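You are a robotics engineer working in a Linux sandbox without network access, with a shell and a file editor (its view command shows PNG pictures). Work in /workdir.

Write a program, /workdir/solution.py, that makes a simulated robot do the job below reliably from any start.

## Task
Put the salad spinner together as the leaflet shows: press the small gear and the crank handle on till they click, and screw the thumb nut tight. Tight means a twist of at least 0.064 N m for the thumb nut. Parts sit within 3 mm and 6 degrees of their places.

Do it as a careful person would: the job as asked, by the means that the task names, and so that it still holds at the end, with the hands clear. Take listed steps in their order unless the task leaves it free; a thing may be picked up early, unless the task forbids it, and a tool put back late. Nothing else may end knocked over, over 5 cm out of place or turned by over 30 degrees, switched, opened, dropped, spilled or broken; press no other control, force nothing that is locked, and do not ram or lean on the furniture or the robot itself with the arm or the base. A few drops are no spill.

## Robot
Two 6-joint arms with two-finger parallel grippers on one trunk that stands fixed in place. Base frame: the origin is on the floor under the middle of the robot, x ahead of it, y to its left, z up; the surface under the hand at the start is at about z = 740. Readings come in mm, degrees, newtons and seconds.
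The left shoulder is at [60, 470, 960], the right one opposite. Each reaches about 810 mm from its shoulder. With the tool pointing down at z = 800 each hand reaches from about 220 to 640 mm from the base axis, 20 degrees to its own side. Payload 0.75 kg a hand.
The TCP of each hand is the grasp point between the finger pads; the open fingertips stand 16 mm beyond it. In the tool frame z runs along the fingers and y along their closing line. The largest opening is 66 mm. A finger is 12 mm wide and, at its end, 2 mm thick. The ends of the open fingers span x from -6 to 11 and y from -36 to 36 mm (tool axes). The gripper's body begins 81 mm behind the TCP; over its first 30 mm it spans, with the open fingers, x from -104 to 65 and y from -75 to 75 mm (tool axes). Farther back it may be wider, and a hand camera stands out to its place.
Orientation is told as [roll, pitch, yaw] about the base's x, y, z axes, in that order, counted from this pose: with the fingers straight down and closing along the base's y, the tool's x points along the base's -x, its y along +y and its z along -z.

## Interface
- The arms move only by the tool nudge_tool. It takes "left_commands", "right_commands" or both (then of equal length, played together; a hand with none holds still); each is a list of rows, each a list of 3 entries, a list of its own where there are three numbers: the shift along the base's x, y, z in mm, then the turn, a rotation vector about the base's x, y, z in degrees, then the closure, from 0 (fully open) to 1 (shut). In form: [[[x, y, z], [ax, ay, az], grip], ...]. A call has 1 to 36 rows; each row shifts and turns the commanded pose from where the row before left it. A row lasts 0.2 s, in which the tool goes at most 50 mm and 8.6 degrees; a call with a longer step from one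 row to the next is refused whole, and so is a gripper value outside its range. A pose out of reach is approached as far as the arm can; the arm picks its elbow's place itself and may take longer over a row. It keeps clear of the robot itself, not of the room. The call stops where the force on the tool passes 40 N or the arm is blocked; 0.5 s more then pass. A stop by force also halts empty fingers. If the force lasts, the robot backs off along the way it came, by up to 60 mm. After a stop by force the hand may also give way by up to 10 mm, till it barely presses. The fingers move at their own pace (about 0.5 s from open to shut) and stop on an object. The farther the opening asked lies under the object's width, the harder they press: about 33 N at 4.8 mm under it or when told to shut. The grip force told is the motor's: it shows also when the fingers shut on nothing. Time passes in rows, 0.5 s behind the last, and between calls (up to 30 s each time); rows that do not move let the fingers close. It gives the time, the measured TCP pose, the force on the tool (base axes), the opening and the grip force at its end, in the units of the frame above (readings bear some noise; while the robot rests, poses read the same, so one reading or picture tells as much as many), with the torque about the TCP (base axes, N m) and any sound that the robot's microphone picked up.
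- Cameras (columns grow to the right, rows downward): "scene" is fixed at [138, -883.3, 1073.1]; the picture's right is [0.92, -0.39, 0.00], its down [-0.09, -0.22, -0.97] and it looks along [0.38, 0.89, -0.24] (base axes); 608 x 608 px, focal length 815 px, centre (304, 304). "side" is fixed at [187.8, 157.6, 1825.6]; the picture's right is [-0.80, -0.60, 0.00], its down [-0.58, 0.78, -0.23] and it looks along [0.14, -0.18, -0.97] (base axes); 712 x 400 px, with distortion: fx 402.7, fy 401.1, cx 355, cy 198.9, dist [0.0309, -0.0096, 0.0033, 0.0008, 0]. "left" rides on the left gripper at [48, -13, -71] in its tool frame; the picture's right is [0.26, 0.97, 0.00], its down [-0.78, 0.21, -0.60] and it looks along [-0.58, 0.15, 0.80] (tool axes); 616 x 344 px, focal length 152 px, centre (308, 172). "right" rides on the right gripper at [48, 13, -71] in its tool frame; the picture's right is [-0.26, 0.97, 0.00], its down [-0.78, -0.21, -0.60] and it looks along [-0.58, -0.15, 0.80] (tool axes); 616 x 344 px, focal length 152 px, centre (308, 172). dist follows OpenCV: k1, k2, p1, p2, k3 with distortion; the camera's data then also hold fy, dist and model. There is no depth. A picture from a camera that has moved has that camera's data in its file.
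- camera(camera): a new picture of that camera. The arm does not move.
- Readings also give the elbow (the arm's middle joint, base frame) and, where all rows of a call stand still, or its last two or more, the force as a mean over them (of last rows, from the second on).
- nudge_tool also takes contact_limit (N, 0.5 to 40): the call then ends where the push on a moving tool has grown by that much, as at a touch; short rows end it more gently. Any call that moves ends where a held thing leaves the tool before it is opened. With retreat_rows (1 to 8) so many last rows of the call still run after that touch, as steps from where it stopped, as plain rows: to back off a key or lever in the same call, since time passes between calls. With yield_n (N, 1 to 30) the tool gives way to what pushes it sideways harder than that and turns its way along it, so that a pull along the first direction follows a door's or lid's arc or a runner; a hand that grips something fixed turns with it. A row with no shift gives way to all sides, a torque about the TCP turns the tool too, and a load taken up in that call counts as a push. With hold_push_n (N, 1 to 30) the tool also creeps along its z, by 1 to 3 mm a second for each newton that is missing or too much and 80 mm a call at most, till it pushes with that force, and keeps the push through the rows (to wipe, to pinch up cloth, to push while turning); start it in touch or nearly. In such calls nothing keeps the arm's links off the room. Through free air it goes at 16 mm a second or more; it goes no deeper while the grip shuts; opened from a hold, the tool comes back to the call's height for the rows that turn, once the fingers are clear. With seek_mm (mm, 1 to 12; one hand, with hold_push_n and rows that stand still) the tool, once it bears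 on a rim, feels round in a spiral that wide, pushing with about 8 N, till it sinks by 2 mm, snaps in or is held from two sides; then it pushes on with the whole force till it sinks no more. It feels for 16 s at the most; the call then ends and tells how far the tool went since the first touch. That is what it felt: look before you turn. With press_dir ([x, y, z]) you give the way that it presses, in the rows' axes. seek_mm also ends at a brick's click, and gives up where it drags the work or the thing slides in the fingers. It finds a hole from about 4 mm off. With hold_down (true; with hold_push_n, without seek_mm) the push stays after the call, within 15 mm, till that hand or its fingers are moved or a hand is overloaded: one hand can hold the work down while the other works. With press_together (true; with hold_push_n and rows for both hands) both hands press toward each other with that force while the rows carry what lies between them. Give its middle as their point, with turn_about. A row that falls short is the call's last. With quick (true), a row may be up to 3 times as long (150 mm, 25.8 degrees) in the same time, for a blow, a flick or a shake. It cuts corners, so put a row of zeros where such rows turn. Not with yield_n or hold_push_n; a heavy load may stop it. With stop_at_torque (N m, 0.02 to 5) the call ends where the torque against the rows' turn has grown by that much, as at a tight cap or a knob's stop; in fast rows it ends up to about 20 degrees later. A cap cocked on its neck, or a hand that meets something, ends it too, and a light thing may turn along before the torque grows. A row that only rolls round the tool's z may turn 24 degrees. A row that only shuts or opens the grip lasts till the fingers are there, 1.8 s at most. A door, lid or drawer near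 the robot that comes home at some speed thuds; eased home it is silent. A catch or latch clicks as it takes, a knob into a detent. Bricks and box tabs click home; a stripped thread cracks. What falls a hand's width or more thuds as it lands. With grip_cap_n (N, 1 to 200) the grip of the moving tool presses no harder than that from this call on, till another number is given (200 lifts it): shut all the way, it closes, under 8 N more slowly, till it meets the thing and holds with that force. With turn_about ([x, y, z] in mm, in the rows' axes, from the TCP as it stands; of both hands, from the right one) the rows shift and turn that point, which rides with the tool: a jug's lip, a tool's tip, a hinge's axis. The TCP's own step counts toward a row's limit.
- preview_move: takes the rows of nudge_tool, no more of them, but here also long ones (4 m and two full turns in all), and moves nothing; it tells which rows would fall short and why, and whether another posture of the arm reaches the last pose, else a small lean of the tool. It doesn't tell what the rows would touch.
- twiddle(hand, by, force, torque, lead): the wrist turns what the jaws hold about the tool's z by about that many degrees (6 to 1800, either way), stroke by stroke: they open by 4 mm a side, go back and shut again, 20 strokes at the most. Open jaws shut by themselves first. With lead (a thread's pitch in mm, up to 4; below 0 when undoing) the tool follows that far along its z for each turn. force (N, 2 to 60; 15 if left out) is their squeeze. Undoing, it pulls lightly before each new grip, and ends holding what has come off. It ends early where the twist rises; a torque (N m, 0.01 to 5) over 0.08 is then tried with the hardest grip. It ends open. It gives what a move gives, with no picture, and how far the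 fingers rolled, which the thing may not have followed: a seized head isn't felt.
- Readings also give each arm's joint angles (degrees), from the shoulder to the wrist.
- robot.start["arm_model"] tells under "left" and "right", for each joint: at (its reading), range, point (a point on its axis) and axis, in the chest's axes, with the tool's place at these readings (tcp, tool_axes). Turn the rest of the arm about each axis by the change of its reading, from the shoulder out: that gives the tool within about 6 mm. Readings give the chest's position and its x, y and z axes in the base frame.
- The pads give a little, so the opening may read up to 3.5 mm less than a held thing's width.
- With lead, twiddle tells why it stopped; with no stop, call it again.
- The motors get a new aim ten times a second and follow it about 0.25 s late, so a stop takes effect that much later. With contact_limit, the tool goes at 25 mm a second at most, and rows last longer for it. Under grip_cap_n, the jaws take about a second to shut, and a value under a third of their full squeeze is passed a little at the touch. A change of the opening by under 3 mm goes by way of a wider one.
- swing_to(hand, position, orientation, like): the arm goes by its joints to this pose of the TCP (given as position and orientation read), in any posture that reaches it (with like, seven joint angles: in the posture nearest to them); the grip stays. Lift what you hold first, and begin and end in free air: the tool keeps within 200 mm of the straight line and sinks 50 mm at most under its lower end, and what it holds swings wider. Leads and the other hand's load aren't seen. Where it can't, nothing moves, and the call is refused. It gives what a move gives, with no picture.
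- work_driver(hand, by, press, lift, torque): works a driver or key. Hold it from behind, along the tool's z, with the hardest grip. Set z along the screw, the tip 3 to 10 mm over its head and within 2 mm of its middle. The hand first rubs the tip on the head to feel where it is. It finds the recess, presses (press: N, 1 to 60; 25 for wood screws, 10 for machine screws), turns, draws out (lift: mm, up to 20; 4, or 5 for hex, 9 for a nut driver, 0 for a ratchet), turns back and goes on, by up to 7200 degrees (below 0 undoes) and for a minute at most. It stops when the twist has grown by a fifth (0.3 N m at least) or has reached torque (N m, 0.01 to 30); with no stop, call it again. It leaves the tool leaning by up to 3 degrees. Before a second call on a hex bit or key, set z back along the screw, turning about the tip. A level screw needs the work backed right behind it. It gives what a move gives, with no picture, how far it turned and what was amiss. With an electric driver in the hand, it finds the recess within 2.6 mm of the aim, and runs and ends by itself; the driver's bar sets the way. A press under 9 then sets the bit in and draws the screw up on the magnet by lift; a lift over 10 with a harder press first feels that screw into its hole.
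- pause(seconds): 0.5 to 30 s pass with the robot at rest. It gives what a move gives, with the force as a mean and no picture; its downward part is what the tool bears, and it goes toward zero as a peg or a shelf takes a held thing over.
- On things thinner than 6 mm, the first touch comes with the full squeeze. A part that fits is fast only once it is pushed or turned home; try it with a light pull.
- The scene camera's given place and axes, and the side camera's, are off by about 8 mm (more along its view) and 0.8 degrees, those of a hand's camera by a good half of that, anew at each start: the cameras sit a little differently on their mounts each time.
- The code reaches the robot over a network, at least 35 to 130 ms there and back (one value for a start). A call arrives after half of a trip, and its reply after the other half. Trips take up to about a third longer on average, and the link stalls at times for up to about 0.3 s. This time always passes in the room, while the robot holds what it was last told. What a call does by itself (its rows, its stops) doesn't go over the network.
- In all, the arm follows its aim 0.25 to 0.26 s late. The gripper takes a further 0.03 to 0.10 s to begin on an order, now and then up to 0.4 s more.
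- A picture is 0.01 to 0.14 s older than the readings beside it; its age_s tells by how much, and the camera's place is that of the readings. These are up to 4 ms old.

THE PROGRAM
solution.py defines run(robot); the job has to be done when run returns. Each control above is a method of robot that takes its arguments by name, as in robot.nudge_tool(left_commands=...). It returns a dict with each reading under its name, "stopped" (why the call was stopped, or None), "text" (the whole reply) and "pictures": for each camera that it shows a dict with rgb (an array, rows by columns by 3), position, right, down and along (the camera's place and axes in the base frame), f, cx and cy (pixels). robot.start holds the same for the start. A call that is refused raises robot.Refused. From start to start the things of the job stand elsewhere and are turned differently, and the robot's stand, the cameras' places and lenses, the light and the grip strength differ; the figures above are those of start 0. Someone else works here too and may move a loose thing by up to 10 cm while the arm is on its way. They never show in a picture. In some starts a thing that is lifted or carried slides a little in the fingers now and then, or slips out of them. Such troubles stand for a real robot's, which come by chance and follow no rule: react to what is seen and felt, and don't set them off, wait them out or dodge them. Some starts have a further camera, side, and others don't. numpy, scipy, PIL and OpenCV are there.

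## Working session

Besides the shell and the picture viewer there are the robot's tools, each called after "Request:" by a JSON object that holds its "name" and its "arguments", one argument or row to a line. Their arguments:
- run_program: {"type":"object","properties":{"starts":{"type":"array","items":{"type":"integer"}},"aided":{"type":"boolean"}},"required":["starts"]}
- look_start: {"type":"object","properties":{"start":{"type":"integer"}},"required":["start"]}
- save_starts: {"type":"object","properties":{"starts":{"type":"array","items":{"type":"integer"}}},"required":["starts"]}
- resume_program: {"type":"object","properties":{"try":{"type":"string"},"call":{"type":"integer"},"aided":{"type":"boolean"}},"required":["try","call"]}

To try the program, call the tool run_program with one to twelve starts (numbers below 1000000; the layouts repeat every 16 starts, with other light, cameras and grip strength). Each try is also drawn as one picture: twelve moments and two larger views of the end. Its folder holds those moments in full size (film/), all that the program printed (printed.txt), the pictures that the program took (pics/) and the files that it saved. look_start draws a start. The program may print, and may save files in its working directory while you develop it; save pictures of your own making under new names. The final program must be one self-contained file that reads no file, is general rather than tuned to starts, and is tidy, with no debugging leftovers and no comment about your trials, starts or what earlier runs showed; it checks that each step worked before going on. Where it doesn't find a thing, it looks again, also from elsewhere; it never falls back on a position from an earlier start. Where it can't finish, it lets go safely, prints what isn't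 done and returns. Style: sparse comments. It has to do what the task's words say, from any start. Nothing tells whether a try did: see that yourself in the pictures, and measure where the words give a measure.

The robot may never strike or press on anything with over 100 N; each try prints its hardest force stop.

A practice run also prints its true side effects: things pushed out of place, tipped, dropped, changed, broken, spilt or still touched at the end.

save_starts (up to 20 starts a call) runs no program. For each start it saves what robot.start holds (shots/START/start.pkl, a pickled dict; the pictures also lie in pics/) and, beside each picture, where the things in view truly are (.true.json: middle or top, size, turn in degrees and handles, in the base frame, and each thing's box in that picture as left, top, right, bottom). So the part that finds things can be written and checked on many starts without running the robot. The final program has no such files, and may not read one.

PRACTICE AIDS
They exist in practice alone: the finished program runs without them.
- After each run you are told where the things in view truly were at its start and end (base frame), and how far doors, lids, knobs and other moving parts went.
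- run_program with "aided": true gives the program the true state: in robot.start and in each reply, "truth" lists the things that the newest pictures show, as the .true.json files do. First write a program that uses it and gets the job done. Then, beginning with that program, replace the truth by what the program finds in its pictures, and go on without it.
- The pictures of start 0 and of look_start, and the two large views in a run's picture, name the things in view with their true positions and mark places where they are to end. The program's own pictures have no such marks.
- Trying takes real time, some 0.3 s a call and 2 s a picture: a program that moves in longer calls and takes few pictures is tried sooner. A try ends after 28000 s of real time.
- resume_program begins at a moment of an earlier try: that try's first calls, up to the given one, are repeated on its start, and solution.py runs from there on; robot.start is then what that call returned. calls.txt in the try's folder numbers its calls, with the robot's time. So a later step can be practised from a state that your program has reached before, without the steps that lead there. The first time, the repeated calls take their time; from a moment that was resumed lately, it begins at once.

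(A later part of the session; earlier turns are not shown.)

```bash
cd /workdir && wc -l src/* && cat src/50_job.py
```

```text
  115 src/10_geometry.py
  175 src/20_vision.py
  112 src/30_shapes.py
  124 src/35_find.py
  269 src/40_arm.py
  625 src/50_job.py
 1420 total


# ---------------------------------------------------------------- the table

class Table:
    """A map of where the bare top shows and where the trays stand."""

    CORNER, SIZE, STEP = np.array([160.0, -640.0]), (150, 320), 4.0

    def __init__(self, views, parts):
        self.cells = np.dstack([*(np.indices(self.SIZE) * self.STEP + self.CORNER[:, None, None]), np.zeros(self.SIZE)])
        wood = np.max([v.from_above(v.colour("wood") * v.clear(), TABLE, self.CORNER, self.SIZE, self.STEP) for v in views], 0)
        covered = (wood < 0.5) & (self.distance(parts["bowl"].p) > 78)
        self.tray = cv2.morphologyEx(covered.astype(np.uint8), cv2.MORPH_OPEN, np.ones((21, 21), np.uint8))
        self.margin = sum(cv2.distanceTransform(m, cv2.DIST_L2, 5) for m in (self.tray, 1 - self.tray)) * self.STEP
        self.front = min(pose.p[0] - FACES[name][0] for name, pose in parts.items())

    def distance(self, p):
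        return np.linalg.norm(self.cells - flat(p), axis=2)

    def cell(self, p):
        return np.unravel_index(np.argmin(self.distance(p)), self.SIZE)

    def height(self, p):
        return TABLE + 4.0 * self.tray[self.cell(p)]

    def rims(self, p):
        """The trays' rims near p, as upright cylinders: x, y, radius, top."""
        cells = self.cells[(self.tray > 0) & (self.margin <= self.STEP) & (self.distance(p) < 70)]
        return np.c_[cells[:, :2], np.tile([4.0, TABLE + 12], (len(cells), 1))]

    def best(self, cost, what):
        if not np.isfinite(cost.min()):
            raise Failed(f"there is no free place for the {what}")
        p = self.cells[np.unravel_index(np.argmin(cost), self.SIZE)]
        return flat(p, self.height(p))


# ---------------------------------------------------------------- the job

HEIGHTS = {"bowl": 86, "basket": 64, "disc": 44, "lid": 54, "gear": 14, "wheel": 37, "nut": 14, "handle": 30}
WIDTHS = {"basket": 24, "disc": 10.5, "lid": 28, "gear": 31, "wheel": 20.5, "nut": 25.7, "handle": 22}
# how high over a part's underside the fingertips stay
TIPS = {"basket": 14, "disc": 11, "lid": 10.5, "gear": 2, "wheel": 10, "nut": 3.5, "handle": 12}
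SMALL = ("gear", "wheel", "nut", "handle")
# what a part goes on, how far off its axis, the heights at which it enters and sits, what it may lack, the push
Seat = namedtuple("Seat", "parent x entry home slack force")
SEATS = {
    "basket": Seat("bowl", 0, 25, 9, 5.0, 4), "disc": Seat("basket", 0, 64, 58, 3.0, 4),
    "lid": Seat("disc", 0, 44, 13, 3.5, 4), "gear": Seat("lid", 0, 31, 21, 2.5, 16),
    "wheel": Seat("lid", STUD, 54, 21, 3.0, 4), "nut": Seat("wheel", 0, 33, 30, 1.5, 4),
    "handle": Seat("wheel", PIN, 37, 22, 2.5, 16),
}
CLICKS = ("gear", "handle")


def tool_frame(yaw, lean):
    return spin(yaw) @ rot([0, -lean, 0]) @ DOWN


def tool_yaw(R):
    return heading(R[:, 1]) - 90


def clearance(points, cylinders):
    """How near the points come to each of these upright cylinders: x, y, radius, top."""
    sideways = np.linalg.norm(points[:, None, :2] - cylinders[:, :2], axis=2) - cylinders[:, 2]
    return np.maximum(sideways, points[:, None, 2] - cylinders[:, 3]).min(0)


def elbow_room(offset):
    """By how much the gripper clears the spinner and its crank when it picks something at that offset from it."""
    crank = 60 * unit([-0.55, -0.83, 0])
    return np.minimum(np.linalg.norm(offset[..., :2], axis=-1) - 145, np.linalg.norm((offset - crank)[..., :2], axis=-1) - 135)


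def gripper_points(width):
    body = np.mgrid[-104:66:13, -75:76:15, -81:-80].reshape(3, -1).T
    camera = np.mgrid[35:66:15, -30:31:15, -62:-61].reshape(3, -1).T
    fingers = [(a + (b - a) * t) for s in finger_solids(width) for a, b in zip(s[:4], s[4:]) for t in (0, 0.2, 0.5)]
    return np.vstack([body, camera, fingers])


class Job:
    def __init__(self, robot):
        self.link = Link(robot)
        self.arms = {side: Arm(self.link, side) for side in SIDE}
        self.calibration = Calibration(self.arms.values())
        self.parts, self.mounted, self.views, self.doubted = {}, ["bowl"], [], set()
        self.table, self.spot = None, np.array([390.0, 0.0, TABLE])

    @property
    def ceiling(self):
        """The height at which a part or the fingertips pass over everything."""
        return max([TABLE + HEIGHTS["bowl"]] + [pose.p[2] + HEIGHTS[name] for name, pose in self.parts.items()]) + 30

    # ------------------------------------------------------------ looking round

    def park(self, arm):
        rest = np.array([300.0, self.spot[1] + 350.0 * SIDE[arm.side], 1000.0])
        if norm(arm.pose[0] - rest) > 40:
            arm.closure = 0.0
            arm.travel(rest, tool_frame(heading(self.spot - rest), 0), self.ceiling + 40, 45.0)

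    def other(self, side):
        return self.arms["left" if side == "right" else "right"]

    def take(self, side):
        """That arm, with the other one out of its way."""
        self.park(self.other(side))
        return self.arms[side]

    def nearest(self, p):
        return self.take(min(SIDE, key=lambda side: norm(shoulder(side) - p)))

    def lean_for(self, arm, p, reach=REACH):
        """How far the tool has to lean away from the shoulder to get to p."""
        yaw = heading(p - arm.shoulder)
        return next((a for a in range(41) if arm.stretch(p, tool_frame(yaw, a)) < reach), 41)

    def look_from(self, arm, p, height=0.0):
        p = flat(p, max(height, self.ceiling + 10))
        R = tool_frame(heading(p - arm.shoulder), min(self.lean_for(arm, p), 30))
        arm.closure = 0.0
        arm.travel(arm.drawn_in(p, R), R, p[2], 45.0)
        return arm.look()

    def set_up_cameras(self):
        self.views = []
        for side, arm in self.arms.items():
            views = [arm.look()]
            arm.bias += views[0].read[0] - arm.read("position")
            for x in (500, 320):
                arm.travel(np.array([x, 240.0 * SIDE[side], 1000.0]), DOWN, 960.0, 45.0)
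                views.append(arm.look())
            arm.lens = calibrate_lens(side, views)
            for view in views:
                view.place().maps.clear()
            arm.gain = white_balance(views[-1])
            for view in views:
                view.maps.clear()
            self.views += views

    def survey(self):
        self.set_up_cameras()
        self.calibration.sightings = []
        for view in self.views:
            for name in ("lid", "disc"):
                pose = detect(view, name)
                if pose and pose.score > 0.7:
                    self.calibration.add(view, name, pose, TABLE + 4, name)
        self.calibration.update()
        self.find_in_survey()
        for side, name in (("left", "disc"), ("right", "lid")):
            arm, group = self.take(side), name
            for back in (70, -30):
                p = (self.parts.get(name) or self.search(name)).p
                view = self.look_from(arm, p - back * unit(flat(p - arm.shoulder)))
                pose = detect(view, name, near=p, within=130)
                if pose:
                    group += " moved" * (norm(flat(pose.p - p)) > 18)
                    self.calibration.add(view, name, pose, TABLE + 4, group)
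                    self.parts[name] = pose
            self.calibration.update()
        self.find_in_survey()
        for name in FACES:
            if name not in self.parts:
                self.search(name)
        self.table = Table(self.views, self.parts)

    def taken_up(self, name):
        """Where a loose part can't be, since a large one stands there."""
        return [(pose.p, 85) for other, pose in self.parts.items() if name in SMALL and other not in SMALL]

    def find_in_survey(self):
        for name in FACES:
            found = [(pose.score / (1 + (norm(flat(pose.p - view.eye)) / 400) ** 2), pose) for view in self.views
                     for pose in [detect(view.place(), name, avoid=self.taken_up(name))] if pose]
            if found:
                self.parts[name] = max(found, key=lambda c: c[0])[1]

    def level_of(self, name):
        """The height of a mounted part's underside."""
        return TABLE if name == "bowl" else self.level_of(SEATS[name].parent) + SEATS[name].home

    def search(self, name):
        """Looks for the part all over the table, beginning where it was last."""
        places = [np.array([x, y, 0.0]) for y in (-420, -220, 0, 220, 420) for x in (340, 500)]
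        last = self.parts[name].p if name in self.parts else places[2]
        levels = [self.level_of(name)] if name in self.mounted else [TABLE + 2]
        for place in [last] + sorted(places, key=lambda p: norm(flat(p - last))):
            view = self.look_from(self.nearest(place), place, 920.0)
            for level in levels:
                pose = detect(view, name, level, place, 260, () if name in self.mounted else self.taken_up(name))
                if pose:
                    self.parts[name] = pose
                    return pose
        raise Failed(f"the {name} is nowhere to be seen")

    def inspect(self, arm, name):
        """A close look with the open hand at a part of the spinner; what is mounted is taken to have moved along."""
        for _ in range(3):
            old = self.parts[name].p
            view = self.look_from(self.take(arm.side), old - 15 * unit(flat(old - arm.shoulder)))
            pose = detect(view, name, self.level_of(name), old, 130, known=self.parts[name].R) or self.search(name)
            for other in self.mounted:
                self.parts[other].p = self.parts[other].p + flat(pose.p - old) * (self.parts[other] is not pose)
            self.parts[name] = pose
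            if norm(flat(pose.p - old)) < 25:
                return view
        raise Failed(f"the {name} can't be seen from close by")

    # ------------------------------------------------------------ picking up and setting down

    def obstacles(self, name):
        found = [(*pose.p[:2], 92 if other == "bowl" else FACES[other][0] + 3,
                  pose.p[2] + {"lid": 10, "disc": 11, "wheel": 22}.get(other, HEIGHTS[other]))
                 for other, pose in self.parts.items() if other != name]
        pegs = [(*self.parts[other].at(x)[:2], 6, self.parts[other].p[2] + HEIGHTS[other])
                for other, x in (("disc", 0), ("lid", STUD), ("wheel", PIN)) if other != name]
        return np.array(found + pegs)

    def plan_grasp(self, arm, name, lean):
        """The cost and the tool's pose of the best grasp that leans by at least that much."""
        pose = self.parts[name]
        middle, span = (heading(-pose.R[:, 0]), 20) if name in ("lid", "wheel") else (heading(pose.p - arm.shoulder), 150)
        points, best = gripper_points(WIDTHS[name] + 18), (np.inf, None, None)
        obstacles, rims = self.obstacles(name), self.table.rims(pose.p)
        for turn in range(-span, span + 1, 10):
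            for tilt in np.arange(lean, 41, 2.0):
                R = tool_frame(middle + turn, tilt)
                low = min((R @ [x, 0, 15.65])[2] for x in (-1, 8.65))
                p = flat(pose.p - R @ [2.5, 0, 10], pose.p[2] + TIPS[name] - low)
                if arm.stretch(p + 40 * UP, R) < REACH:
                    world = p + points @ R.T
                    cost = (tilt + abs(turn) / span * 3 + 2 * np.maximum(12 - clearance(world, obstacles), 0).sum()
                            + 1.5 * np.max(6 - clearance(world, rims), initial=0)
                            + 5 * max(abs(arm.inverse(p, R)[5]) - 160, 0))
                    best = min(best, (cost, p, R), key=lambda c: c[0])
                    break
        return best

    def pick(self, arm, name, lean):
        for _ in range(6):
            _, p, R = self.plan_grasp(arm, name, lean)
            if p is None:
                raise Failed(f"the {name} is out of the {arm.side} arm's reach")
            old = self.parts[name].p
            arm.closure = 0.0
            arm.travel(arm.drawn_in(flat(p, max(p[2] + 42, old[2] + HEIGHTS[name] + 28)), R), R,
                       self.ceiling + 10 if norm(flat(arm.pose[0] - p)) > 25 else 0.0, 40.0)
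            pose = detect(arm.look(), name, old[2], old, 120, known=self.parts[name].R)
            if pose is None:
                self.search(name)
                self.take(arm.side)
                continue
            self.parts[name] = pose
            if name in SMALL and pose.p[2] < TABLE + 15:
                pose.p[2] = (pose.p[2] + self.table.height(pose.p)) / 2
            _, q, Q = self.plan_grasp(arm, name, lean)
            if q is None or norm(q - p) > 20 or norm(rotvec(Q @ R.T)) > 25:
                continue
            arm.closure = 1 - (WIDTHS[name] + 18) / OPEN
            arm.move(q + 24 * UP, Q)
            if arm.lower(q, Q) or arm.pose[0][2] < q[2] + (3 if name in ("gear", "nut") else 5):
                arm.grip(0)
                if abs(arm.width - WIDTHS[name]) < 4:
                    p, R = arm.pose
                    arm.holds, arm.held = name, Pose(R.T @ (pose.p - p) * [1, 0, 1], R.T @ pose.R)
                    return arm.rise(25, 8.0)
                arm.grip(WIDTHS[name] + 18)
            arm.rise(45)
        raise Failed(f"the {name} could not be gripped")

    def carry(self, arm, p, Q):
        """Takes the held part over everything to that pose."""
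        tool, R = arm.tool_pose(p, Q)
        arm.travel(arm.drawn_in(tool, R), R, tool[2] + max(self.ceiling - p[2], 0), 25.0)

    def level_turn(self, arm, p):
        """The held part's turn with which it lies level at p and the tool looks away from the shoulder."""
        return spin(heading(arm.part_pose().R[:, 0]) + heading(p - arm.shoulder) - tool_yaw(arm.pose[1]))

    def measure_held(self, arm, view):
        name = arm.holds
        if arm.width < 0.5 * WIDTHS[name]:
            raise Failed(f"the {name} has slipped out of the fingers")
        guess = Pose(view.p + view.R @ arm.held.p, view.R @ arm.held.R)
        start = slide(HELD[name], view, guess, range(-16, 17, 2) if name == "wheel" else (0,),
                      (-15, -9, 0, 9, 15) if name == "handle" else (0,))
        pose = fit(HELD[name], [view], start, (3, 2, 1.5), (3, 1, 3), (1.0, 1.5 if name in SMALL else 3.0),
                   3.0 if name in ("gear", "wheel") else 0.01, spin(tool_yaw(view.R)))
        pose = pose if pose.support > (0.1 if name == "basket" else 0.33) else guess
        arm.held = Pose(view.R.T @ (pose.p - view.p), view.R.T @ pose.R, pose.support)
        view.hide([pose.p + solid @ pose.R.T for solid in SHAPES[name].solids])
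        return pose

    def release(self, arm):
        name, pose = arm.holds, arm.part_pose()
        arm.grip(WIDTHS[name] + 14)
        self.parts[name], arm.holds = pose, None
        arm.rise(max(30, pose.p[2] + HEIGHTS[name] + 28 - arm.pose[0][2]))

    def set_down(self, arm, p, Q):
< truncated lines 313-326 >
        usable = ((room > radius + 25) & (table.margin > radius + 12) & (reach > 260) & (reach < 580)
                  & (np.minimum(*(elbow_room(table.cells - p) for p in (self.spot, self.parts["bowl"].p))) > radius + 5)
                  & (table.cells[..., 0] > table.front + radius + 10) & (np.abs(table.cells[..., 1]) < 470))
        return table.best(np.where(usable, cost, np.inf), name)

    def choose_arm(self, name, target=None):
        """The arm that can take the part, and bring it to the target, with the least lean."""
        options = []
        for side, arm in self.arms.items():
            lean = 0 if target is None else self.lean_for(arm, target + 35 * UP, REACH - 15)
            cost, _, R = self.plan_grasp(arm, name, lean)
            if R is not None:
                options.append((cost + 12 * (side == "left"), side, lean, tilt_of(R @ DOWN)))
        if not options:
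            raise Failed(f"the {name} is out of reach")
        _, side, lean, needed = min(options)
        return self.take(side), lean, needed

    def put_aside(self, arm):
        place = self.free_place(arm, arm.holds)
        self.set_down(arm, place, self.level_turn(arm, place))

    def set_aside(self, name):
        arm = self.choose_arm(name)[0]
        self.pick(arm, name, 0)
        self.put_aside(arm)

    # ------------------------------------------------------------ making room

    def choose_spot(self):
        """Where on the bare table both arms can work on the spinner."""
        table, bowl = self.table, self.parts["bowl"].p
        cost = sum((np.maximum(table.distance(shoulder(side)) - 560, 0) / scale) ** 2
                   for side, scale in (("left", 40), ("right", 50)))
        cost += sum(0.5 * (elbow_room(self.parts[name].p - table.cells) < 5) for name in SMALL)
        cost += (np.maximum(100 - table.margin, 0) / 18) ** 2 + table.distance(bowl) / 800 + 0.3
        usable = (table.tray == 0) & (table.margin > 82) & (table.cells[..., 0] > max(table.front + 68, 350))
        for name in ("basket", "disc", "lid"):
            usable &= table.distance(self.parts[name].p) > FACES[name][0] + 105
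        cost[table.cell(bowl)] -= 0.3
        usable[table.cell(bowl)] = True
        return table.best(np.where(usable, cost, np.inf), "bowl")

    def move_bowl(self, arm):
        bowl = self.parts["bowl"].p
        out = unit(flat(arm.shoulder - bowl))
        R = rot(np.cross(UP, out) * 11) @ spin(heading(out * SIDE[arm.side]) - 90) @ DOWN
        p = flat(bowl + out * 85.5 - R[:, 0] * 2.5, TABLE + 80)
        arm.closure = 0.45
        arm.travel(p - 45 * R[:, 2], R, 0.0)
        pose = detect(arm.look(), "bowl", TABLE, bowl, 130)
        if pose and norm(flat(pose.p - bowl)) > 12:
            return
        arm.move(p - 15 * R[:, 2], R, 10.0)
        if arm.lower(p, R):
            arm.grip(0)
            if 1.2 < arm.width < 7:
                p, R = arm.pose
                there = p + flat(self.spot - bowl)
                lift = 24 + max((HEIGHTS[name] for name in SMALL for t in np.linspace(0, 1, 9)
                                 if norm(flat(bowl + t * (self.spot - bowl) - self.parts[name].p)) < 105), default=0)
                arm.rise(lift, 8.0)
                arm.travel(there + lift * UP, R, 0.0, 12.0)
                arm.lower(there - 3 * UP, R)
                self.parts["bowl"].p = self.spot.copy()
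            arm.grip(30)
        arm.move(arm.pose[0] - 50 * R[:, 2], R, 15.0)

    def make_room(self):
        """Sets the bowl where both arms reach it, with no small part close by."""
        self.inspect(self.nearest(self.parts["bowl"].p), "bowl")
        self.spot = self.choose_spot()
        for name in SMALL:
            if elbow_room(self.parts[name].p - self.spot) < 0:
                self.set_aside(name)
        for _ in range(4):
            if norm(flat(self.parts["bowl"].p - self.spot)) < 16:
                return
            arm = self.nearest(self.parts["bowl"].p)
            self.inspect(arm, "bowl")
            self.move_bowl(arm)
            self.inspect(arm, "bowl")
        raise Failed("the bowl could not be set in reach")

    # ------------------------------------------------------------ putting parts on

    def entry(self, name):
        seat = SEATS[name]
        return self.parts[seat.parent].at(seat.x, seat.entry)

    def meshing_turn(self, stud):
        """The wheel's turn that puts its teeth between the gear's, with the crank pointing outward."""
        gear = self.parts["gear"]
        outward = heading(stud - gear.p)
        return outward + wrap(6 - 0.4 * wrap(heading(gear.R[:, 0]) - outward, 30), 12)

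    def bowl_change(self, before):
        """How much of the bowl's foot differs from an earlier picture of the idle hand."""
        now, bowl = before.arm.look(), self.parts["bowl"].p
        foot = np.vstack([turned((r, 0), (r, 20)) for r in range(56, 100, 4)])
        foot = now.pixels(bowl + foot[foot @ unit(flat(now.eye - bowl)) > 15])
        a, b = (np.diff(np.log([view.sample(gaussian_filter(layer, 1) + 15, foot) for layer in np.moveaxis(view.rgb, 2, 0)]), axis=0)
                for view in (before, now))
        return np.mean(np.linalg.norm(a - b - np.median(a - b, 1)[:, None], axis=0) > 0.09)

    def measure(self, arm):
        """Looks at the held part and at what it goes on; gives how high it stands over its seat."""
        view, name = arm.look(), arm.holds
        seat = SEATS[name]
        part, parent = self.measure_held(arm, view), self.parts[seat.parent]
        if name == "handle":
            view.hide(view.hidden + [parent.at(0, 22) + solid for solid in SHAPES["nut"].solids])
        if name in SMALL:
            pose = fit(SHAPES[seat.parent], [view], parent, (6, 3, 2, 1.5), (4, 4, 2), 1.0, 3.0 * (seat.parent == "wheel") + 0.01)
            if pose.support > 0.35:
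                self.parts[seat.parent] = parent = pose
            elif part.p[2] > self.entry(name)[2] + (18 if pose.support > 0.15 else 4):
                raise Failed(f"the {seat.parent} is not where it was")
        gap = part.p[2] - parent.at(seat.x, seat.home)[2]
        if not part.support and (name in SMALL or gap > seat.entry - seat.home) or gap < -6:
            raise Failed(f"the {name} sits askew in the fingers")
        return gap

    def insert(self, arm, name, Q):
        """Brings the held part down on its seat; where it catches, tries again a little to the side."""
        seat = SEATS[name]
        depth, self.link.snapped = seat.entry - seat.home, False
        out = unit(flat(self.entry(name) - arm.shoulder))
        across, stride = np.cross(UP, out), 1.3 if name in SMALL else 3.0
        for a, b in ((0, 0), (0, 0), (1, 0), (-1, 0), (0, 1), (0, -1), (1.5, 1.5), (-1.5, -1.5), (1.5, -1.5), (-1.5, 1.5)):
            target = lambda: self.entry(name) + stride * (a * out + b * across)
            arm.lower(*arm.tool_pose(target() + 8 * UP, Q))
            if self.measure(arm) > depth:
                arm.aim(arm.held.p, target(), 0.55 if name == "nut" else 0.8)
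            arm.dip(max(arm.part_pose().p[2] - target()[2], 0) + 3)
            home = target() - (depth + 5) * UP
            arm.push(*arm.tool_pose(home, Q), 0.0)
            if name in CLICKS and self.link.snapped:
                return
            gap = self.measure(arm)
            if gap < depth - 2 or gap < seat.slack:
                arm.push(*arm.tool_pose(flat(arm.part_pose().p, home[2]), Q), seat.force)
                if name in CLICKS and self.link.snapped:
                    return
                gap = self.measure(arm) if gap > seat.slack else gap
            if gap < seat.slack:
                return
            if name == "wheel" and gap < 13:
                Q = spin(wrap(heading(Q[:, 0]) + 4 - heading(self.entry(name) - self.parts["gear"].p), 12)
                         + heading(self.entry(name) - self.parts["gear"].p))
            arm.rise(max(depth - gap, 0) + (9 if name == "nut" else 16), 5.0)
        raise Failed(f"the {name} does not go on")

    def seated(self, arm, name):
        """Looks whether the part sits in its place."""
        seat = SEATS[name]
        home = self.parts[seat.parent].at(seat.x, seat.home)
        view = self.look_from(arm, home - 15 * unit(flat(home - arm.shoulder)))
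        pose = detect(view, name, home[2], home, 45, known=self.parts[name].R)
        if pose is None:
            return False
        self.parts[name] = pose
        return norm(flat(pose.p - home)) < 7 and pose.p[2] - home[2] < seat.slack + 1.5 and tilt_of(pose.R) < 4

    def press_home(self, arm, name):
        """Presses on the part's top with the shut fingers."""
        if self.seated(arm, name):
            R, top = arm.pose[1], self.parts[name].at(0, HEIGHTS[name])
            p = top - R @ [3.8, 0, 15.65]
            arm.closure = 1.0
            arm.travel(p + 25 * UP, R, 0.0, 15.0)
            arm.lower(p + 4 * UP, R)
            arm.push(p - 8 * UP, R, 28.0, 3.0)
            arm.rise(35)

    def put_on(self, name):
        seat = SEATS[name]
        arm, lean, needed = self.choose_arm(name, self.entry(name))
        if name in SMALL and needed > max(lean + 8, 20):
            self.set_aside(name)
            arm, lean, _ = self.choose_arm(name, self.entry(name))
        view = self.inspect(arm, seat.parent)
        if name == "basket" and norm(flat(self.parts["bowl"].p - self.spot)) > 30:
            self.make_room()
            view = self.inspect(self.take(arm.side), "bowl")
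        if name == "wheel":
            self.parts["gear"] = detect(view, "gear", self.level_of("gear"), self.parts["lid"].p, 20) or self.parts["gear"]
        before = None if name in SMALL else self.other(arm.side).look()
        target = self.entry(name)
        self.pick(arm, name, self.lean_for(arm, target + 35 * UP, REACH - 15))
        Q = spin(self.meshing_turn(target)) if name == "wheel" else self.level_turn(arm, target)
        self.carry(arm, target + 25 * UP if name in SMALL else flat(target, self.ceiling), Q)
        self.measure(arm)
        if before and name not in self.doubted and self.bowl_change(before) > 0.16:
            self.doubted.add(name)
            raise Failed("the spinner seems to have been moved")
        self.insert(arm, name, Q)
        self.release(arm)
        if name in CLICKS and not self.link.snapped:
            self.press_home(arm, name)
        if not self.seated(arm, name) and not (name in CLICKS and self.link.snapped):
            raise Failed(f"the {name} is not in its place")
        self.mounted.append(name)

    # ------------------------------------------------------------ the thumb nut

    def find_nut(self, view):
        wheel = self.parts["wheel"]
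        nut = detect(view, "nut", min(self.parts["nut"].p[2], wheel.p[2] + 27), wheel.p, 40)
        if nut is None:
            raise Failed("the nut is not on the stud")
        self.parts["nut"] = nut
        return flat(nut.p, wheel.p[2] + 42.5)

    def turn_till_tight(self, arm, free):
        """Small turns at the thread's end, bearing down so that the spinner stays put. free is the idle torque."""
        arm.grip(0, grip_cap_n=20)
        p, R = arm.pose
        arm.move(p - 4 * UP, R)
        twists = [0.0, 0.0]
        while len(twists) < 14 and arm.twist < 170 and sum(twists[-2:]) < 0.32 and twists[-1] < 0.22:
            arm.roll(2.5)
            twists.append(arm.read("torque")[2] - free)
        arm.send([arm.joints])
        return max(twists) > 0.22 or sorted(twists)[-3] > 0.11 or sum(twists[-2:]) > 0.32

    def screw_nut(self):
        arm = self.nearest(self.parts["nut"].p)
        arm.reset_command()
        p = self.find_nut(self.inspect(arm, "wheel"))
        R = tool_frame(heading(p - arm.shoulder) + 150, 0)
        arm.closure = 1 - 38 / OPEN
        arm.travel(p + 35 * UP, R, 0.0)
        if not arm.lower(p + 2 * UP, R):
            raise Failed("the fingers don't get round the nut")
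        free, tight = [0.0], False
        for _ in range(14):
            arm.grip(0, grip_cap_n=15)
            if abs(arm.width - WIDTHS["nut"]) > 2.5:
                break
            stopped = arm.roll(150 - arm.twist, 20.0, stop_at_torque=0.08)
            free += [] if stopped else [arm.read("torque")[2]]
            arm.grip(37)
            if stopped:
                arm.roll(min(100 - arm.twist, 0))
                p = self.find_nut(arm.look())
                arm.move(p, arm.pose[1])
                tight = self.turn_till_tight(arm, np.median(free))
                if tight:
                    break
                arm.grip(37)
            miss = p - arm.pose[0]
            arm.play_rows([(0.6 * miss * (np.abs(miss) > [1.5, 1.5, 2.0]), np.zeros(3))])
            arm.roll(-150 - arm.twist)
        arm.grip(38, grip_cap_n=200)
        arm.rise(35)
        self.find_nut(self.inspect(arm, "wheel"))
        if not tight or self.parts["nut"].p[2] - self.parts["wheel"].p[2] > 26.5:
            raise Failed("the nut is not tight")

    # ------------------------------------------------------------ the whole job

    def let_go(self):
        """Sets down what a hand still holds, and draws the hands up."""
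        for arm in self.arms.values():
            name = arm.holds
            if name and arm.width > 0.5 * WIDTHS[name]:
                arm.rise(max(self.ceiling - arm.part_pose().p[2], 0), 8.0)
                if name in SMALL:
                    self.put_aside(arm)
                else:
                    self.set_down(arm, self.parts[name].p, spin(heading(self.parts[name].R[:, 0])))
            elif arm.pose[0][2] < self.ceiling - 10:
                arm.grip(min(arm.width + 14, OPEN), grip_cap_n=200)
                arm.rise(self.ceiling + 10 - arm.pose[0][2])
            arm.holds = None

    def attempt(self, step, tries=4):
        for _ in range(tries):
            try:
                self.let_go()
                step()
                return True
            except Failed as trouble:
                print(f"Trouble: {trouble}.")
        return False

    def steps(self):
        put = lambda name: lambda: self.put_on(name)
        return [("find the parts", self.survey), ("set the bowl in reach", self.make_room),
                ("put the basket in", put("basket")), ("put the drive disc on", put("disc")),
                ("put the lid on", put("lid")), ("press the small gear on", put("gear")),
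                ("put the crank wheel on", put("wheel")), ("put the thumb nut on", put("nut")),
                ("screw the thumb nut tight", self.screw_nut), ("press the crank handle on", put("handle"))]

    def clear_hands(self):
        for arm in self.arms.values():
            self.park(arm)


def run(robot):
    job = Job(robot)
    steps = job.steps()
    while steps and job.attempt(steps[0][1]):
        steps.pop(0)
    job.attempt(job.clear_hands)
    print("Not done: " + "; ".join(words for words, _ in steps) if steps else "The salad spinner is put together.")
```

```bash
cd /workdir && cat src/40_arm.py && cat hook.py x9.py ed.py sm.py build.py
```

```text
# ---------------------------------------------------------------- the arms

STIFFNESS = 4.0  # N m per degree, shoulder and elbow
REACH = 585.0  # shoulder to wrist, with the elbow still a little bent
OPEN = 66.0


class Link:
    """The robot, its latest readings and what its microphone has picked up."""

    def __init__(self, robot):
        self.robot, self.reading, self.snapped = robot, robot.start, False

    def call(self, name, **arguments):
        try:
            reply = getattr(self.robot, name)(**arguments)
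        except self.robot.Refused as refusal:
            raise Failed(f"{name} was refused: {refusal}")
        if "clock" in reply:
            self.reading = reply
        self.snapped |= "snap" in str(reply.get("heard"))
        return reply


class Arm:
    """Poses are true ones: the joints' readings plus the offsets that the pictures have shown."""

    def __init__(self, link, side):
        self.link, self.side, self.shoulder = link, side, shoulder(side)
        self.offset, self.lead, self.bias = np.zeros(6), np.zeros(6), np.zeros(3)
        self.lens, self.gain = mount(side), np.ones(3)
        self.closure, self.holds, self.held, self.command = 0.0, None, None, DOWN

    def read(self, name):
        return np.asarray(self.link.reading[f"{self.side}_{name}"], float)

    @property
    def joints(self):
        R = Rotation.from_euler("xyz", self.read("orientation"), degrees=True).as_matrix() @ DOWN
        return inverse(self.side, self.read("position"), R)

    @property
    def pose(self):
        return self.forward(self.joints)

    @property
    def width(self):
        return float(self.read("gripper_width"))

    @property
    def twist(self):
        return -SIDE[self.side] * self.joints[5]

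    def forward(self, q):
        return forward(self.side, q + self.offset)

    def inverse(self, p, R):
        return inverse(self.side, p, R) - self.offset

    def stretch(self, p, R):
        return norm(p - 200 * R[:, 2] - self.shoulder)

    def drawn_in(self, p, R):
        """The nearest place at that height which is in reach."""
        wrist = p - 200 * R[:, 2] - self.shoulder
        return p - unit(flat(wrist)) * max(0.0, norm(wrist[:2]) - np.sqrt(REACH ** 2 - wrist[2] ** 2))

    def look(self):
        return View(self, self.link.call("camera", camera=self.side)["pictures"][self.side], self.width)

    def play_rows(self, rows, **limits):
        """Plays rows of (shift, turn) and keeps track of the commanded orientation."""
        for i in range(0, len(rows), 36):
            batch = [[list(map(float, shift)), list(map(float, turn)), self.closure] for shift, turn in rows[i:i + 36]]
            stopped = self.link.call("nudge_tool", **{f"{self.side}_commands": batch}, **limits)["stopped"]
            if stopped:
                self.lead, self.command = np.zeros(6), forward(self.side, self.joints)[1]
                return stopped
            for _, turn, _ in batch:
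                self.command = rot(turn) @ self.command
        return None

    def roll(self, angle, step=23.0, **limits):
        """Turns the last joint alone."""
        count = int(abs(angle) / step) + 1
        return self.play_rows([(np.zeros(3), self.command[:, 2] * angle / count)] * count, **limits)

    def send(self, path):
        """Commands these joint angles, one row each."""
        poses = [forward(self.side, q) for q in [self.joints + self.lead, *path]]
        rows = []
        for (p0, R0), (p1, R1) in zip(poses, poses[1:]):
            shift, turn = p1 - p0, rotvec(R1 @ R0.T)
            parts = int(max(norm(shift) / 48, norm(turn) / 8.4)) + 1
            rows += [(shift / parts, turn / parts)] * parts
        stopped = self.play_rows(rows)
        if not stopped:
            self.lead = path[-1] - self.joints
        return stopped

    def play(self):
        """How many degrees friction holds each joint behind its command."""
        p, R = self.pose
        return np.array([0.15, 0.13 + 0.0016 * norm(flat(p - 200 * R[:, 2] - self.shoulder)), 0.38, 0.1, 0.17, 0.1])

    def move(self, p, R, step=30.0):
        """A straight move, with each joint's command leading it by its play."""
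        p0, start, play = self.pose[0], self.joints, self.play()
        change = self.inverse(p, R) - start
        count = int(max(norm(p - p0) / step, np.abs(change).max() / 6.5)) + 1
        last, lead, way, path = start, np.clip(self.lead, -play, play), np.zeros(6), []
        for t in np.arange(1, count + 1) / count:
            q = self.inverse(p0 + (p - p0) * t, self.forward(start + change * t)[1])
            way = np.where(np.abs(q - last) > 0.04 / count, np.sign(q - last), way)
            lead = np.where(way != 0, way * play, lead * 0.8)
            path.append(q + lead)
            last = q
        stopped = self.send(path)
        if not stopped:
            play = self.play()
            moved = ((self.joints - start) * way > 0.1) | (np.abs(change) > 2)
            self.lead = np.where(moved, way * play, np.clip(self.lead, -play, play))
        return stopped

    def turn_joints(self, change):
        """Turns single joints; the others keep their commands."""
        play, start = self.play(), self.joints
        stopped = self.send([start + change + np.where(change == 0, np.clip(self.lead, -play, play), np.sign(change) * play)])
        self.lead = np.where((self.joints - start) * np.sign(change) > 0.1, np.sign(change) * play, np.clip(self.lead, -play, play))
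        return stopped

    def lever(self, point):
        """How far a point of the tool moves for each degree of each joint."""
        q = self.joints
        places = [p + R @ point for p, R in map(self.forward, [q, *(q + 0.01 * np.eye(6))])]
        return 100 * (np.array(places[1:]) - places[0])

    def lower(self, p, R):
        """Comes down on the pose in shrinking steps, so that the big joints don't reverse. False if it is blocked."""
        short = False
        for _ in range(6):
            z = self.pose[0][2]
            gap = z - p[2]
            if gap < 1.5 and norm(flat(self.pose[0] - p)) < 2.5:
                break
            step = 0.6 * gap if gap > 7 else gap
            if self.move(flat(p, z - step), R, 12.0):
                return False
            again, short = short, z - self.pose[0][2] < 0.7 * step - 3
            if short and again or self.read("ft_force")[2] > (7 if short else 12):
                return False
        return True

    def rise(self, height, step=10.0):
        p, R = self.pose
        self.travel(self.drawn_in(p + height * UP, R), R, 0.0, step)

    def reset_command(self):
        """Rises a little by a call that sets the command itself, so that the command is known exactly."""
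        p, R = forward(self.side, self.joints)
        p = self.drawn_in(p + 30 * UP, R)
        angles = Rotation.from_matrix(R @ DOWN).as_euler("xyz", degrees=True)
        self.link.call("swing_to", hand=self.side, position=p.tolist(), orientation=angles.tolist(),
                       like=self.read("joint angles").tolist())
        self.lead, self.command = np.zeros(6), R

    def aim(self, point, target, tolerance):
        """Swings the wrist until the shoulder alone would bring that point of the tool down on the target."""
        for _ in range(int(4 / tolerance)):
            p, R = self.pose
            lever, miss = self.lever(point), target - p - R @ point
            miss -= lever[1] * miss[2] / lever[1, 2]
            change = np.linalg.solve(lever[3:5, :2].T, miss[:2])
            change *= np.abs(change) * np.linalg.norm(lever[3:5, :2], axis=1) > tolerance
            if not change.any():
                break
            self.turn_joints(np.r_[0, 0, 0, np.clip(change, -1, 1), 0])

    def dip(self, depth):
        return self.turn_joints(np.eye(6)[1] * depth / -self.lever(np.zeros(3))[1, 2])

    def travel(self, p, R, height, step=35.0):
        """Up to that height, across, and down to the pose."""
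        p0, R0 = self.pose
        legs = [(flat(p0, height), R0)] if p0[2] < height - 8 else []
        legs += [(flat(p, height), R)] if p[2] < height - 8 else []
        for q, Q in [(self.drawn_in(*leg), leg[1]) for leg in legs] + [(p, R)]:
            if self.move(q, Q, step):
                raise Failed(f"the {self.side} arm was stopped on its way")

    def grip(self, width, **limits):
        self.closure = float(np.clip(1 - width / OPEN, 0, 1))
        self.play_rows([(np.zeros(3), np.zeros(3))] * 2, **limits)

    def push(self, p, R, force, step=4.0):
        """Goes down to the pose; where it is blocked it presses with up to that force. Gives the height left.

        The shoulder and elbow lead by what an upright force bends them, so nothing is dragged sideways.
        """
        load, play = 0.0, self.play()
        for _ in range(40):
            z, q = self.pose[0][2], self.joints
            if z < p[2] + 0.7:
                break
            change = self.inverse(flat(p, max(z - step, p[2])), R) - q
            bend = -np.degrees(self.lever(np.zeros(3))[:, 2]) * [0, 1, 1, 0, 0, 0] * load / 1000 / STIFFNESS
            lead = np.where(np.abs(change) > 0.15, np.sign(change) * play, np.clip(self.lead, -play, play))
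            if self.send([q + change + np.r_[lead[0], play[1], lead[2:]] + bend]):
                break
            sunk = z - self.pose[0][2]
            if self.link.snapped:
                force = 0.0
            if sunk < 0.8:
                if load >= force:
                    break
                load = min(load + 4.0, force)
            elif sunk > 0.7 * step:
                load = max(load - 8.0, 0.0)
        left = self.pose[0][2] - p[2]
        self.send([self.joints])
        return left

    def part_pose(self):
        p, R = self.pose
        return Pose(p + R @ self.held.p, R @ self.held.R)

    def tool_pose(self, p, R):
        """The tool's pose that brings the held part to this pose."""
        tool = R @ self.held.R.T
        return p - tool @ self.held.p, tool


class Calibration:
    """Finds the joints' offsets from round parts that lie level, at a known height, and are seen more than once."""

    def __init__(self, arms):
        self.arms, self.sightings = list(arms), []

    def add(self, view, name, pose, height, group):
        pose = fit(SHAPES[name], [view], pose, (3, 2, 1.5), (50, 50, 50), 20.0)
        if pose.support < 0.8 or pose.count < 60:
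            return
        spread = np.linalg.inv(pose.info)[:5, :5] * 0.7 + np.diag([0.5, 0.5, 0.7, 0.2, 0.2]) ** 2
        self.sightings.append((view.arm, inverse(view.arm.side, *view.read), view.R.T @ (pose.p - view.p),
                               view.R.T @ pose.R[:, 2], np.linalg.cholesky(np.linalg.inv(spread)).T, height, group))

    def update(self):
        groups = list({s[-1]: 0 for s in self.sightings})

        def seen(x):
            for arm, q, p, axis, weight, height, group in self.sightings:
                tool_p, tool_R = forward(arm.side, q + x[:12].reshape(2, 6)[self.arms.index(arm)])
                yield tool_p + tool_R @ p, np.degrees(tool_R @ axis), weight, height, groups.index(group)

        def misses(x):
            return np.concatenate([weight @ np.r_[p - flat(x[12 + 2 * i:], height), -axis[1], axis[0]]
                                   for p, axis, weight, height, i in seen(x)])

        if not groups:
            return
        x = np.concatenate([arm.offset for arm in self.arms])
        x = np.concatenate([x] + [np.median([s[0][:2] for s in seen(x) if s[-1] == i], 0) for i in range(len(groups))])
        usual = np.tile([0.9, 1.0, 1.5, 2.2, 2.2, 2.5], 2)
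        for scale in (8.0, 2.0):
            x, _ = solve(misses, x, scale, lambda v: v[:12] / usual, steps=3)
        for arm, offset in zip(self.arms, x[:12].reshape(2, 6)):
            arm.offset = offset


# ================================================================ dev hooks
import pickle, base64, traceback, time
np.set_printoptions(precision=2, suppress=True, linewidth=220)
LOG, FITS, STATES, TRUTH, BASE = [], [], {}, {}, [0]
_call, _look, _fit = Link.call, Arm.look, fit
KNOWN = ('left_', 'right_', 'chest', 'clock', 'taken', 'stops so far', 'left joints', 'right joints')
def call(self, name, **k):
    r = _call(self, name, **k)
    LOG.append((name, k, {a: b for a, b in r.items() if a != 'pictures'}))
    for t in r.get('truth', []): TRUTH[t['name'].split()[-1]] = t
    for l in r['text'].splitlines():
        if not l.startswith(KNOWN): print(f'   [{len(LOG)}] {l[:170]}')
    return r
Link.call = call
_vinit = View.__init__
VIEWS = []
def vinit(self, arm, picture, width):
    _vinit(self, arm, picture, width); self.index = len(VIEWS); self.call = len(LOG)
    VIEWS.append(dict(side=arm.side, call=len(LOG), width=width, picture={**{a: b for a, b in picture.items() if a != 'rgb'}, 'png': cv2.imencode('.png', np.ascontiguousarray(picture['rgb']))[1]}, truth=dict(TRUTH)))
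View.__init__ = vinit
def fit(shape, views, guess, *a, **k):
    r = _fit(shape, views, guess, *a, **k); v = views[0]
    name = next((n for D in (SHAPES, HELD) for n, s in D.items() if s is shape), "stud" if shape is STUD_TIP else '?')
    FITS.append(dict(view=v.index, name=name, guess=(guess.p, guess.R), args=(a, k), result=(r.p, r.R, r.support, r.count), hidden=v.hidden,
                     arm=(v.arm.offset.copy(), v.arm.lens, v.arm.gain, v.arm.bias), by=traceback.extract_stack()[-2].name, by2=traceback.extract_stack()[-3].name))
    return r
def freeze(o):
    if isinstance(o, Pose): return ('Pose', dict(o.__dict__))
    if isinstance(o, Table): return ('Table', {a: b for a, b in o.__dict__.items() if a not in ('cells', 'margin')} | {'tray': cv2.imencode('.png', o.tray)[1]})
    if isinstance(o, dict): return {a: freeze(b) for a, b in o.items()}
    return o
def thaw(o):
    if isinstance(o, tuple) and len(o) == 2 and isinstance(o[0], str) and o[0] == 'Pose':
        p = Pose([0, 0, 0]); p.__dict__.update(o[1]); return p
    if isinstance(o, tuple) and len(o) == 2 and isinstance(o[0], str) and o[0] == 'Table':
        t = Table.__new__(Table); t.__dict__.update(o[1]); t.tray = cv2.imdecode(t.tray, 0)
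        t.cells = np.dstack([*(np.indices(t.SIZE) * t.STEP + t.CORNER[:, None, None]), np.zeros(t.SIZE)])
        t.margin = sum(cv2.distanceTransform(m, cv2.DIST_L2, 5) for m in (t.tray, 1 - t.tray)) * t.STEP
        return t
    if isinstance(o, dict): return {a: thaw(b) for a, b in o.items()}
    return o
def mark(job, tag):
    STATES[tag] = pickle.dumps(dict(call=len(LOG)+BASE[0], job={a: freeze(b) for a, b in job.__dict__.items() if a not in ('link', 'arms', 'calibration', 'views')},
        arms={s: {a: freeze(b) for a, b in m.__dict__.items() if a != 'link'} for s, m in job.arms.items()},
        sight=[(s[0].side,) + tuple(s[1:]) for s in job.calibration.sightings]))
    print(f'== {tag} at call {len(LOG)+BASE[0]} clock {job.link.reading["clock"]} pics {len(VIEWS)} cpu {time.process_time():.0f} wall {time.time()-T0:.0f}')
def restore(job, blob):
    d = pickle.loads(base64.b64decode(blob)); job.__dict__.update(thaw(d['job'])); BASE[0] = d['call']
    for s, m in job.arms.items(): m.__dict__.update(thaw(d['arms'][s]))
    job.calibration.sightings = [(job.arms[s[0]],) + tuple(s[1:]) for s in d['sight']]
def dump():
    pickle.dump(dict(log=LOG, fits=FITS, views=VIEWS, states=STATES), open('log.pkl', 'wb'))
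def tr(name):
    t = TRUTH.get(name)
    return f"T({t['centre'][0]:.0f},{t['centre'][1]:.0f} z{t['foot_top_z'][0]:.0f} y{t['yaw']:.0f} t{t['tilt']})" if t and 'tilt' in t else ''
def v3(p): return ','.join(f'{x:.1f}' for x in p)
def ps(p): return f'({v3(p.p)} y{heading(p.R[:, 0]):.0f} t{tilt_of(p.R):.1f}' + (f' s{p.support:.2f}/{p.count})' if p.count else ')') if p else 'None'

def after(cls, name, say):
    inner = getattr(cls, name)
    def outer(self, *a, **k):
        r = inner(self, *a, **k); text = say(self, r, *a, **k)
        if text: print(f' {len(LOG)+BASE[0]} {name}: {text}')
        return r
    setattr(cls, name, outer)
def ori_s(arm): p, R = arm.pose; return f'{arm.side[0]} lean{tilt_of(R @ DOWN):.0f} q6 {arm.twist:.0f} str{arm.stretch(p, R):.0f}'
def part_s(arm): return f'{ps(arm.part_pose())} {tr(arm.holds)} F{arm.read("ft_force")[2]:.0f}' if arm.holds else ''
def survey_s(j, r):
    err = lambda n, p: v3(p.at(9.9 * (n == 'wheel')) - flat(TRUTH[n]['centre'], TRUTH[n]['foot_top_z'][0])) if n in TRUTH else v3(p.p)
    return ' '.join(f'{n}({err(n, p)})' for n, p in j.parts.items()) + f' front {j.table.front:.0f} ' + '\n    ' + ' '.join(f'{s[0]}[{v3(a.offset)}] lens {v3(a.lens[0] - mount(s)[0])} {v3(rotvec(a.lens[1].T @ mount(s)[1]))}' for s, a in j.arms.items())
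after(Job, 'survey', survey_s)
after(Job, 'choose_spot', lambda j, r: v3(r))
after(Job, 'search', lambda j, r, n: f'{n} {ps(r)} {tr(n)}')
after(Job, 'inspect', lambda j, r, arm, n: f'{n} {ps(j.parts[n])} {tr(n)}')
after(Job, 'pick', lambda j, r, arm, n, lean: f'{n} {ps(j.parts[n])} {ori_s(arm)} w{arm.width} held {v3(arm.held.p)} {tr(n)}')
after(Job, 'measure', lambda j, r, arm: f'gap {r:.1f} off {v3((arm.part_pose().p - j.entry(arm.holds))[:2])} held {v3(arm.held.p)} s{[f for f in FITS if f["name"] == arm.holds][-1]["result"][2]:.2f} w{arm.width} {part_s(arm)}' + (f' on {ps(j.parts[SEATS[arm.holds].parent])}' if arm.holds in SMALL else ''))
after(Job, 'bowl_change', lambda j, r, b: f'{r:.3f}')
after(Job, 'find_nut', lambda j, r, v: f'{ps(j.parts["nut"])} {tr("nut")}')
after(Job, 'release', lambda j, r, arm: '')
after(Job, 'set_down', lambda j, r, arm, p, Q: v3(p))
after(Job, 'seated', lambda j, r, arm, n: f'{r} {ps(j.parts[n])} rel {v3(j.parts[n].p - j.parts[SEATS[n].parent].at(SEATS[n].x, SEATS[n].home))} {tr(n)}')
after(Arm, 'push', lambda arm, r, p, R, force, *a: f'{force} {part_s(arm)}')
after(Arm, 'dip', lambda arm, r, d: part_s(arm))
after(Arm, 'lower', lambda arm, r, p, R: '' if r else f'BLOCKED {v3(arm.pose[0] - p)}')
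after(Arm, 'roll', lambda arm, r, a, *b, **k: '' if a <= 0 else f'{a:.0f} tcp {v3(arm.pose[0])} q6 {arm.twist:.0f} T{arm.read("torque")[2]} F{arm.read("ft_force")[2]:.0f} w{arm.width} {tr("nut")} {tr("lid")}')
def whole(j, first=0, last=99):
    j.next = getattr(j, 'next', first)
    for i, (words, step) in enumerate(j.steps()):
        if j.next <= i <= last:
            if not j.attempt(step): print('NOT DONE', words); break
            j.next = i + 1; mark(j, str(i))
    j.attempt(j.clear_hands)
TRIES = 3; T0 = time.time()
def run(robot):
    for t in robot.start.get('truth', []): TRUTH[t['name'].split()[-1]] = t
    j=Job(robot)
    if STATE: restore(j,STATE)
    try: go(j)
    except Exception: traceback.print_exc(file=__import__('sys').stdout)
    dump()
def go(j): whole(j)
def sub(f,a,b,n=1):
    f='/workdir/'+f; s=open(f).read(); assert s.count(a)==n,(f,a,s.count(a)); open(f,'w').write(s.replace(a,b))
J='src/50_job.py'; A='src/40_arm.py'; F='src/35_find.py'; S='src/30_shapes.py'; V='src/20_vision.py'
import sys,glob,re
# short summary of runs: sm.py 031
for d in sorted(glob.glob(f'/workdir/runs/{sys.argv[1]}*/')):
    print('#####',d); L=open(d+'printed.txt').read().splitlines(); dips=0
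    for l in L:
        if ' dip:' in l: dips+=1
        if l.startswith('=='): print(l.split(' pics')[0],'dips',dips,end=' | '); dips=0
        if re.search('Trouble|BLOCKED|search|NOT DONE|Traceback|Error|heard: (?!snap)|stopped(?!.*torque)|False',l): print('\n',l[:170])
    print()
import sys,glob,pickle,base64
# usage: build.py [exp.py [run tag]]   (no args: final program)
src=''.join(open(f).read() for f in sorted(glob.glob('/workdir/src/*.py')))
if len(sys.argv)>1:
    src+=open('/workdir/hook.py').read()
    blob=None
    if len(sys.argv)>2:
        d=pickle.load(open(glob.glob(f'/workdir/runs/{sys.argv[2]}*/log.pkl')[0],'rb')); b=d['states'][sys.argv[3]]; print('resume at call',pickle.loads(b)['call']); blob=base64.b64encode(b).decode()
    src+=f'\nSTATE={blob!r}\n'+open(sys.argv[1]).read()
open('/workdir/solution.py','w').write(src); compile(src,'s','exec')
```

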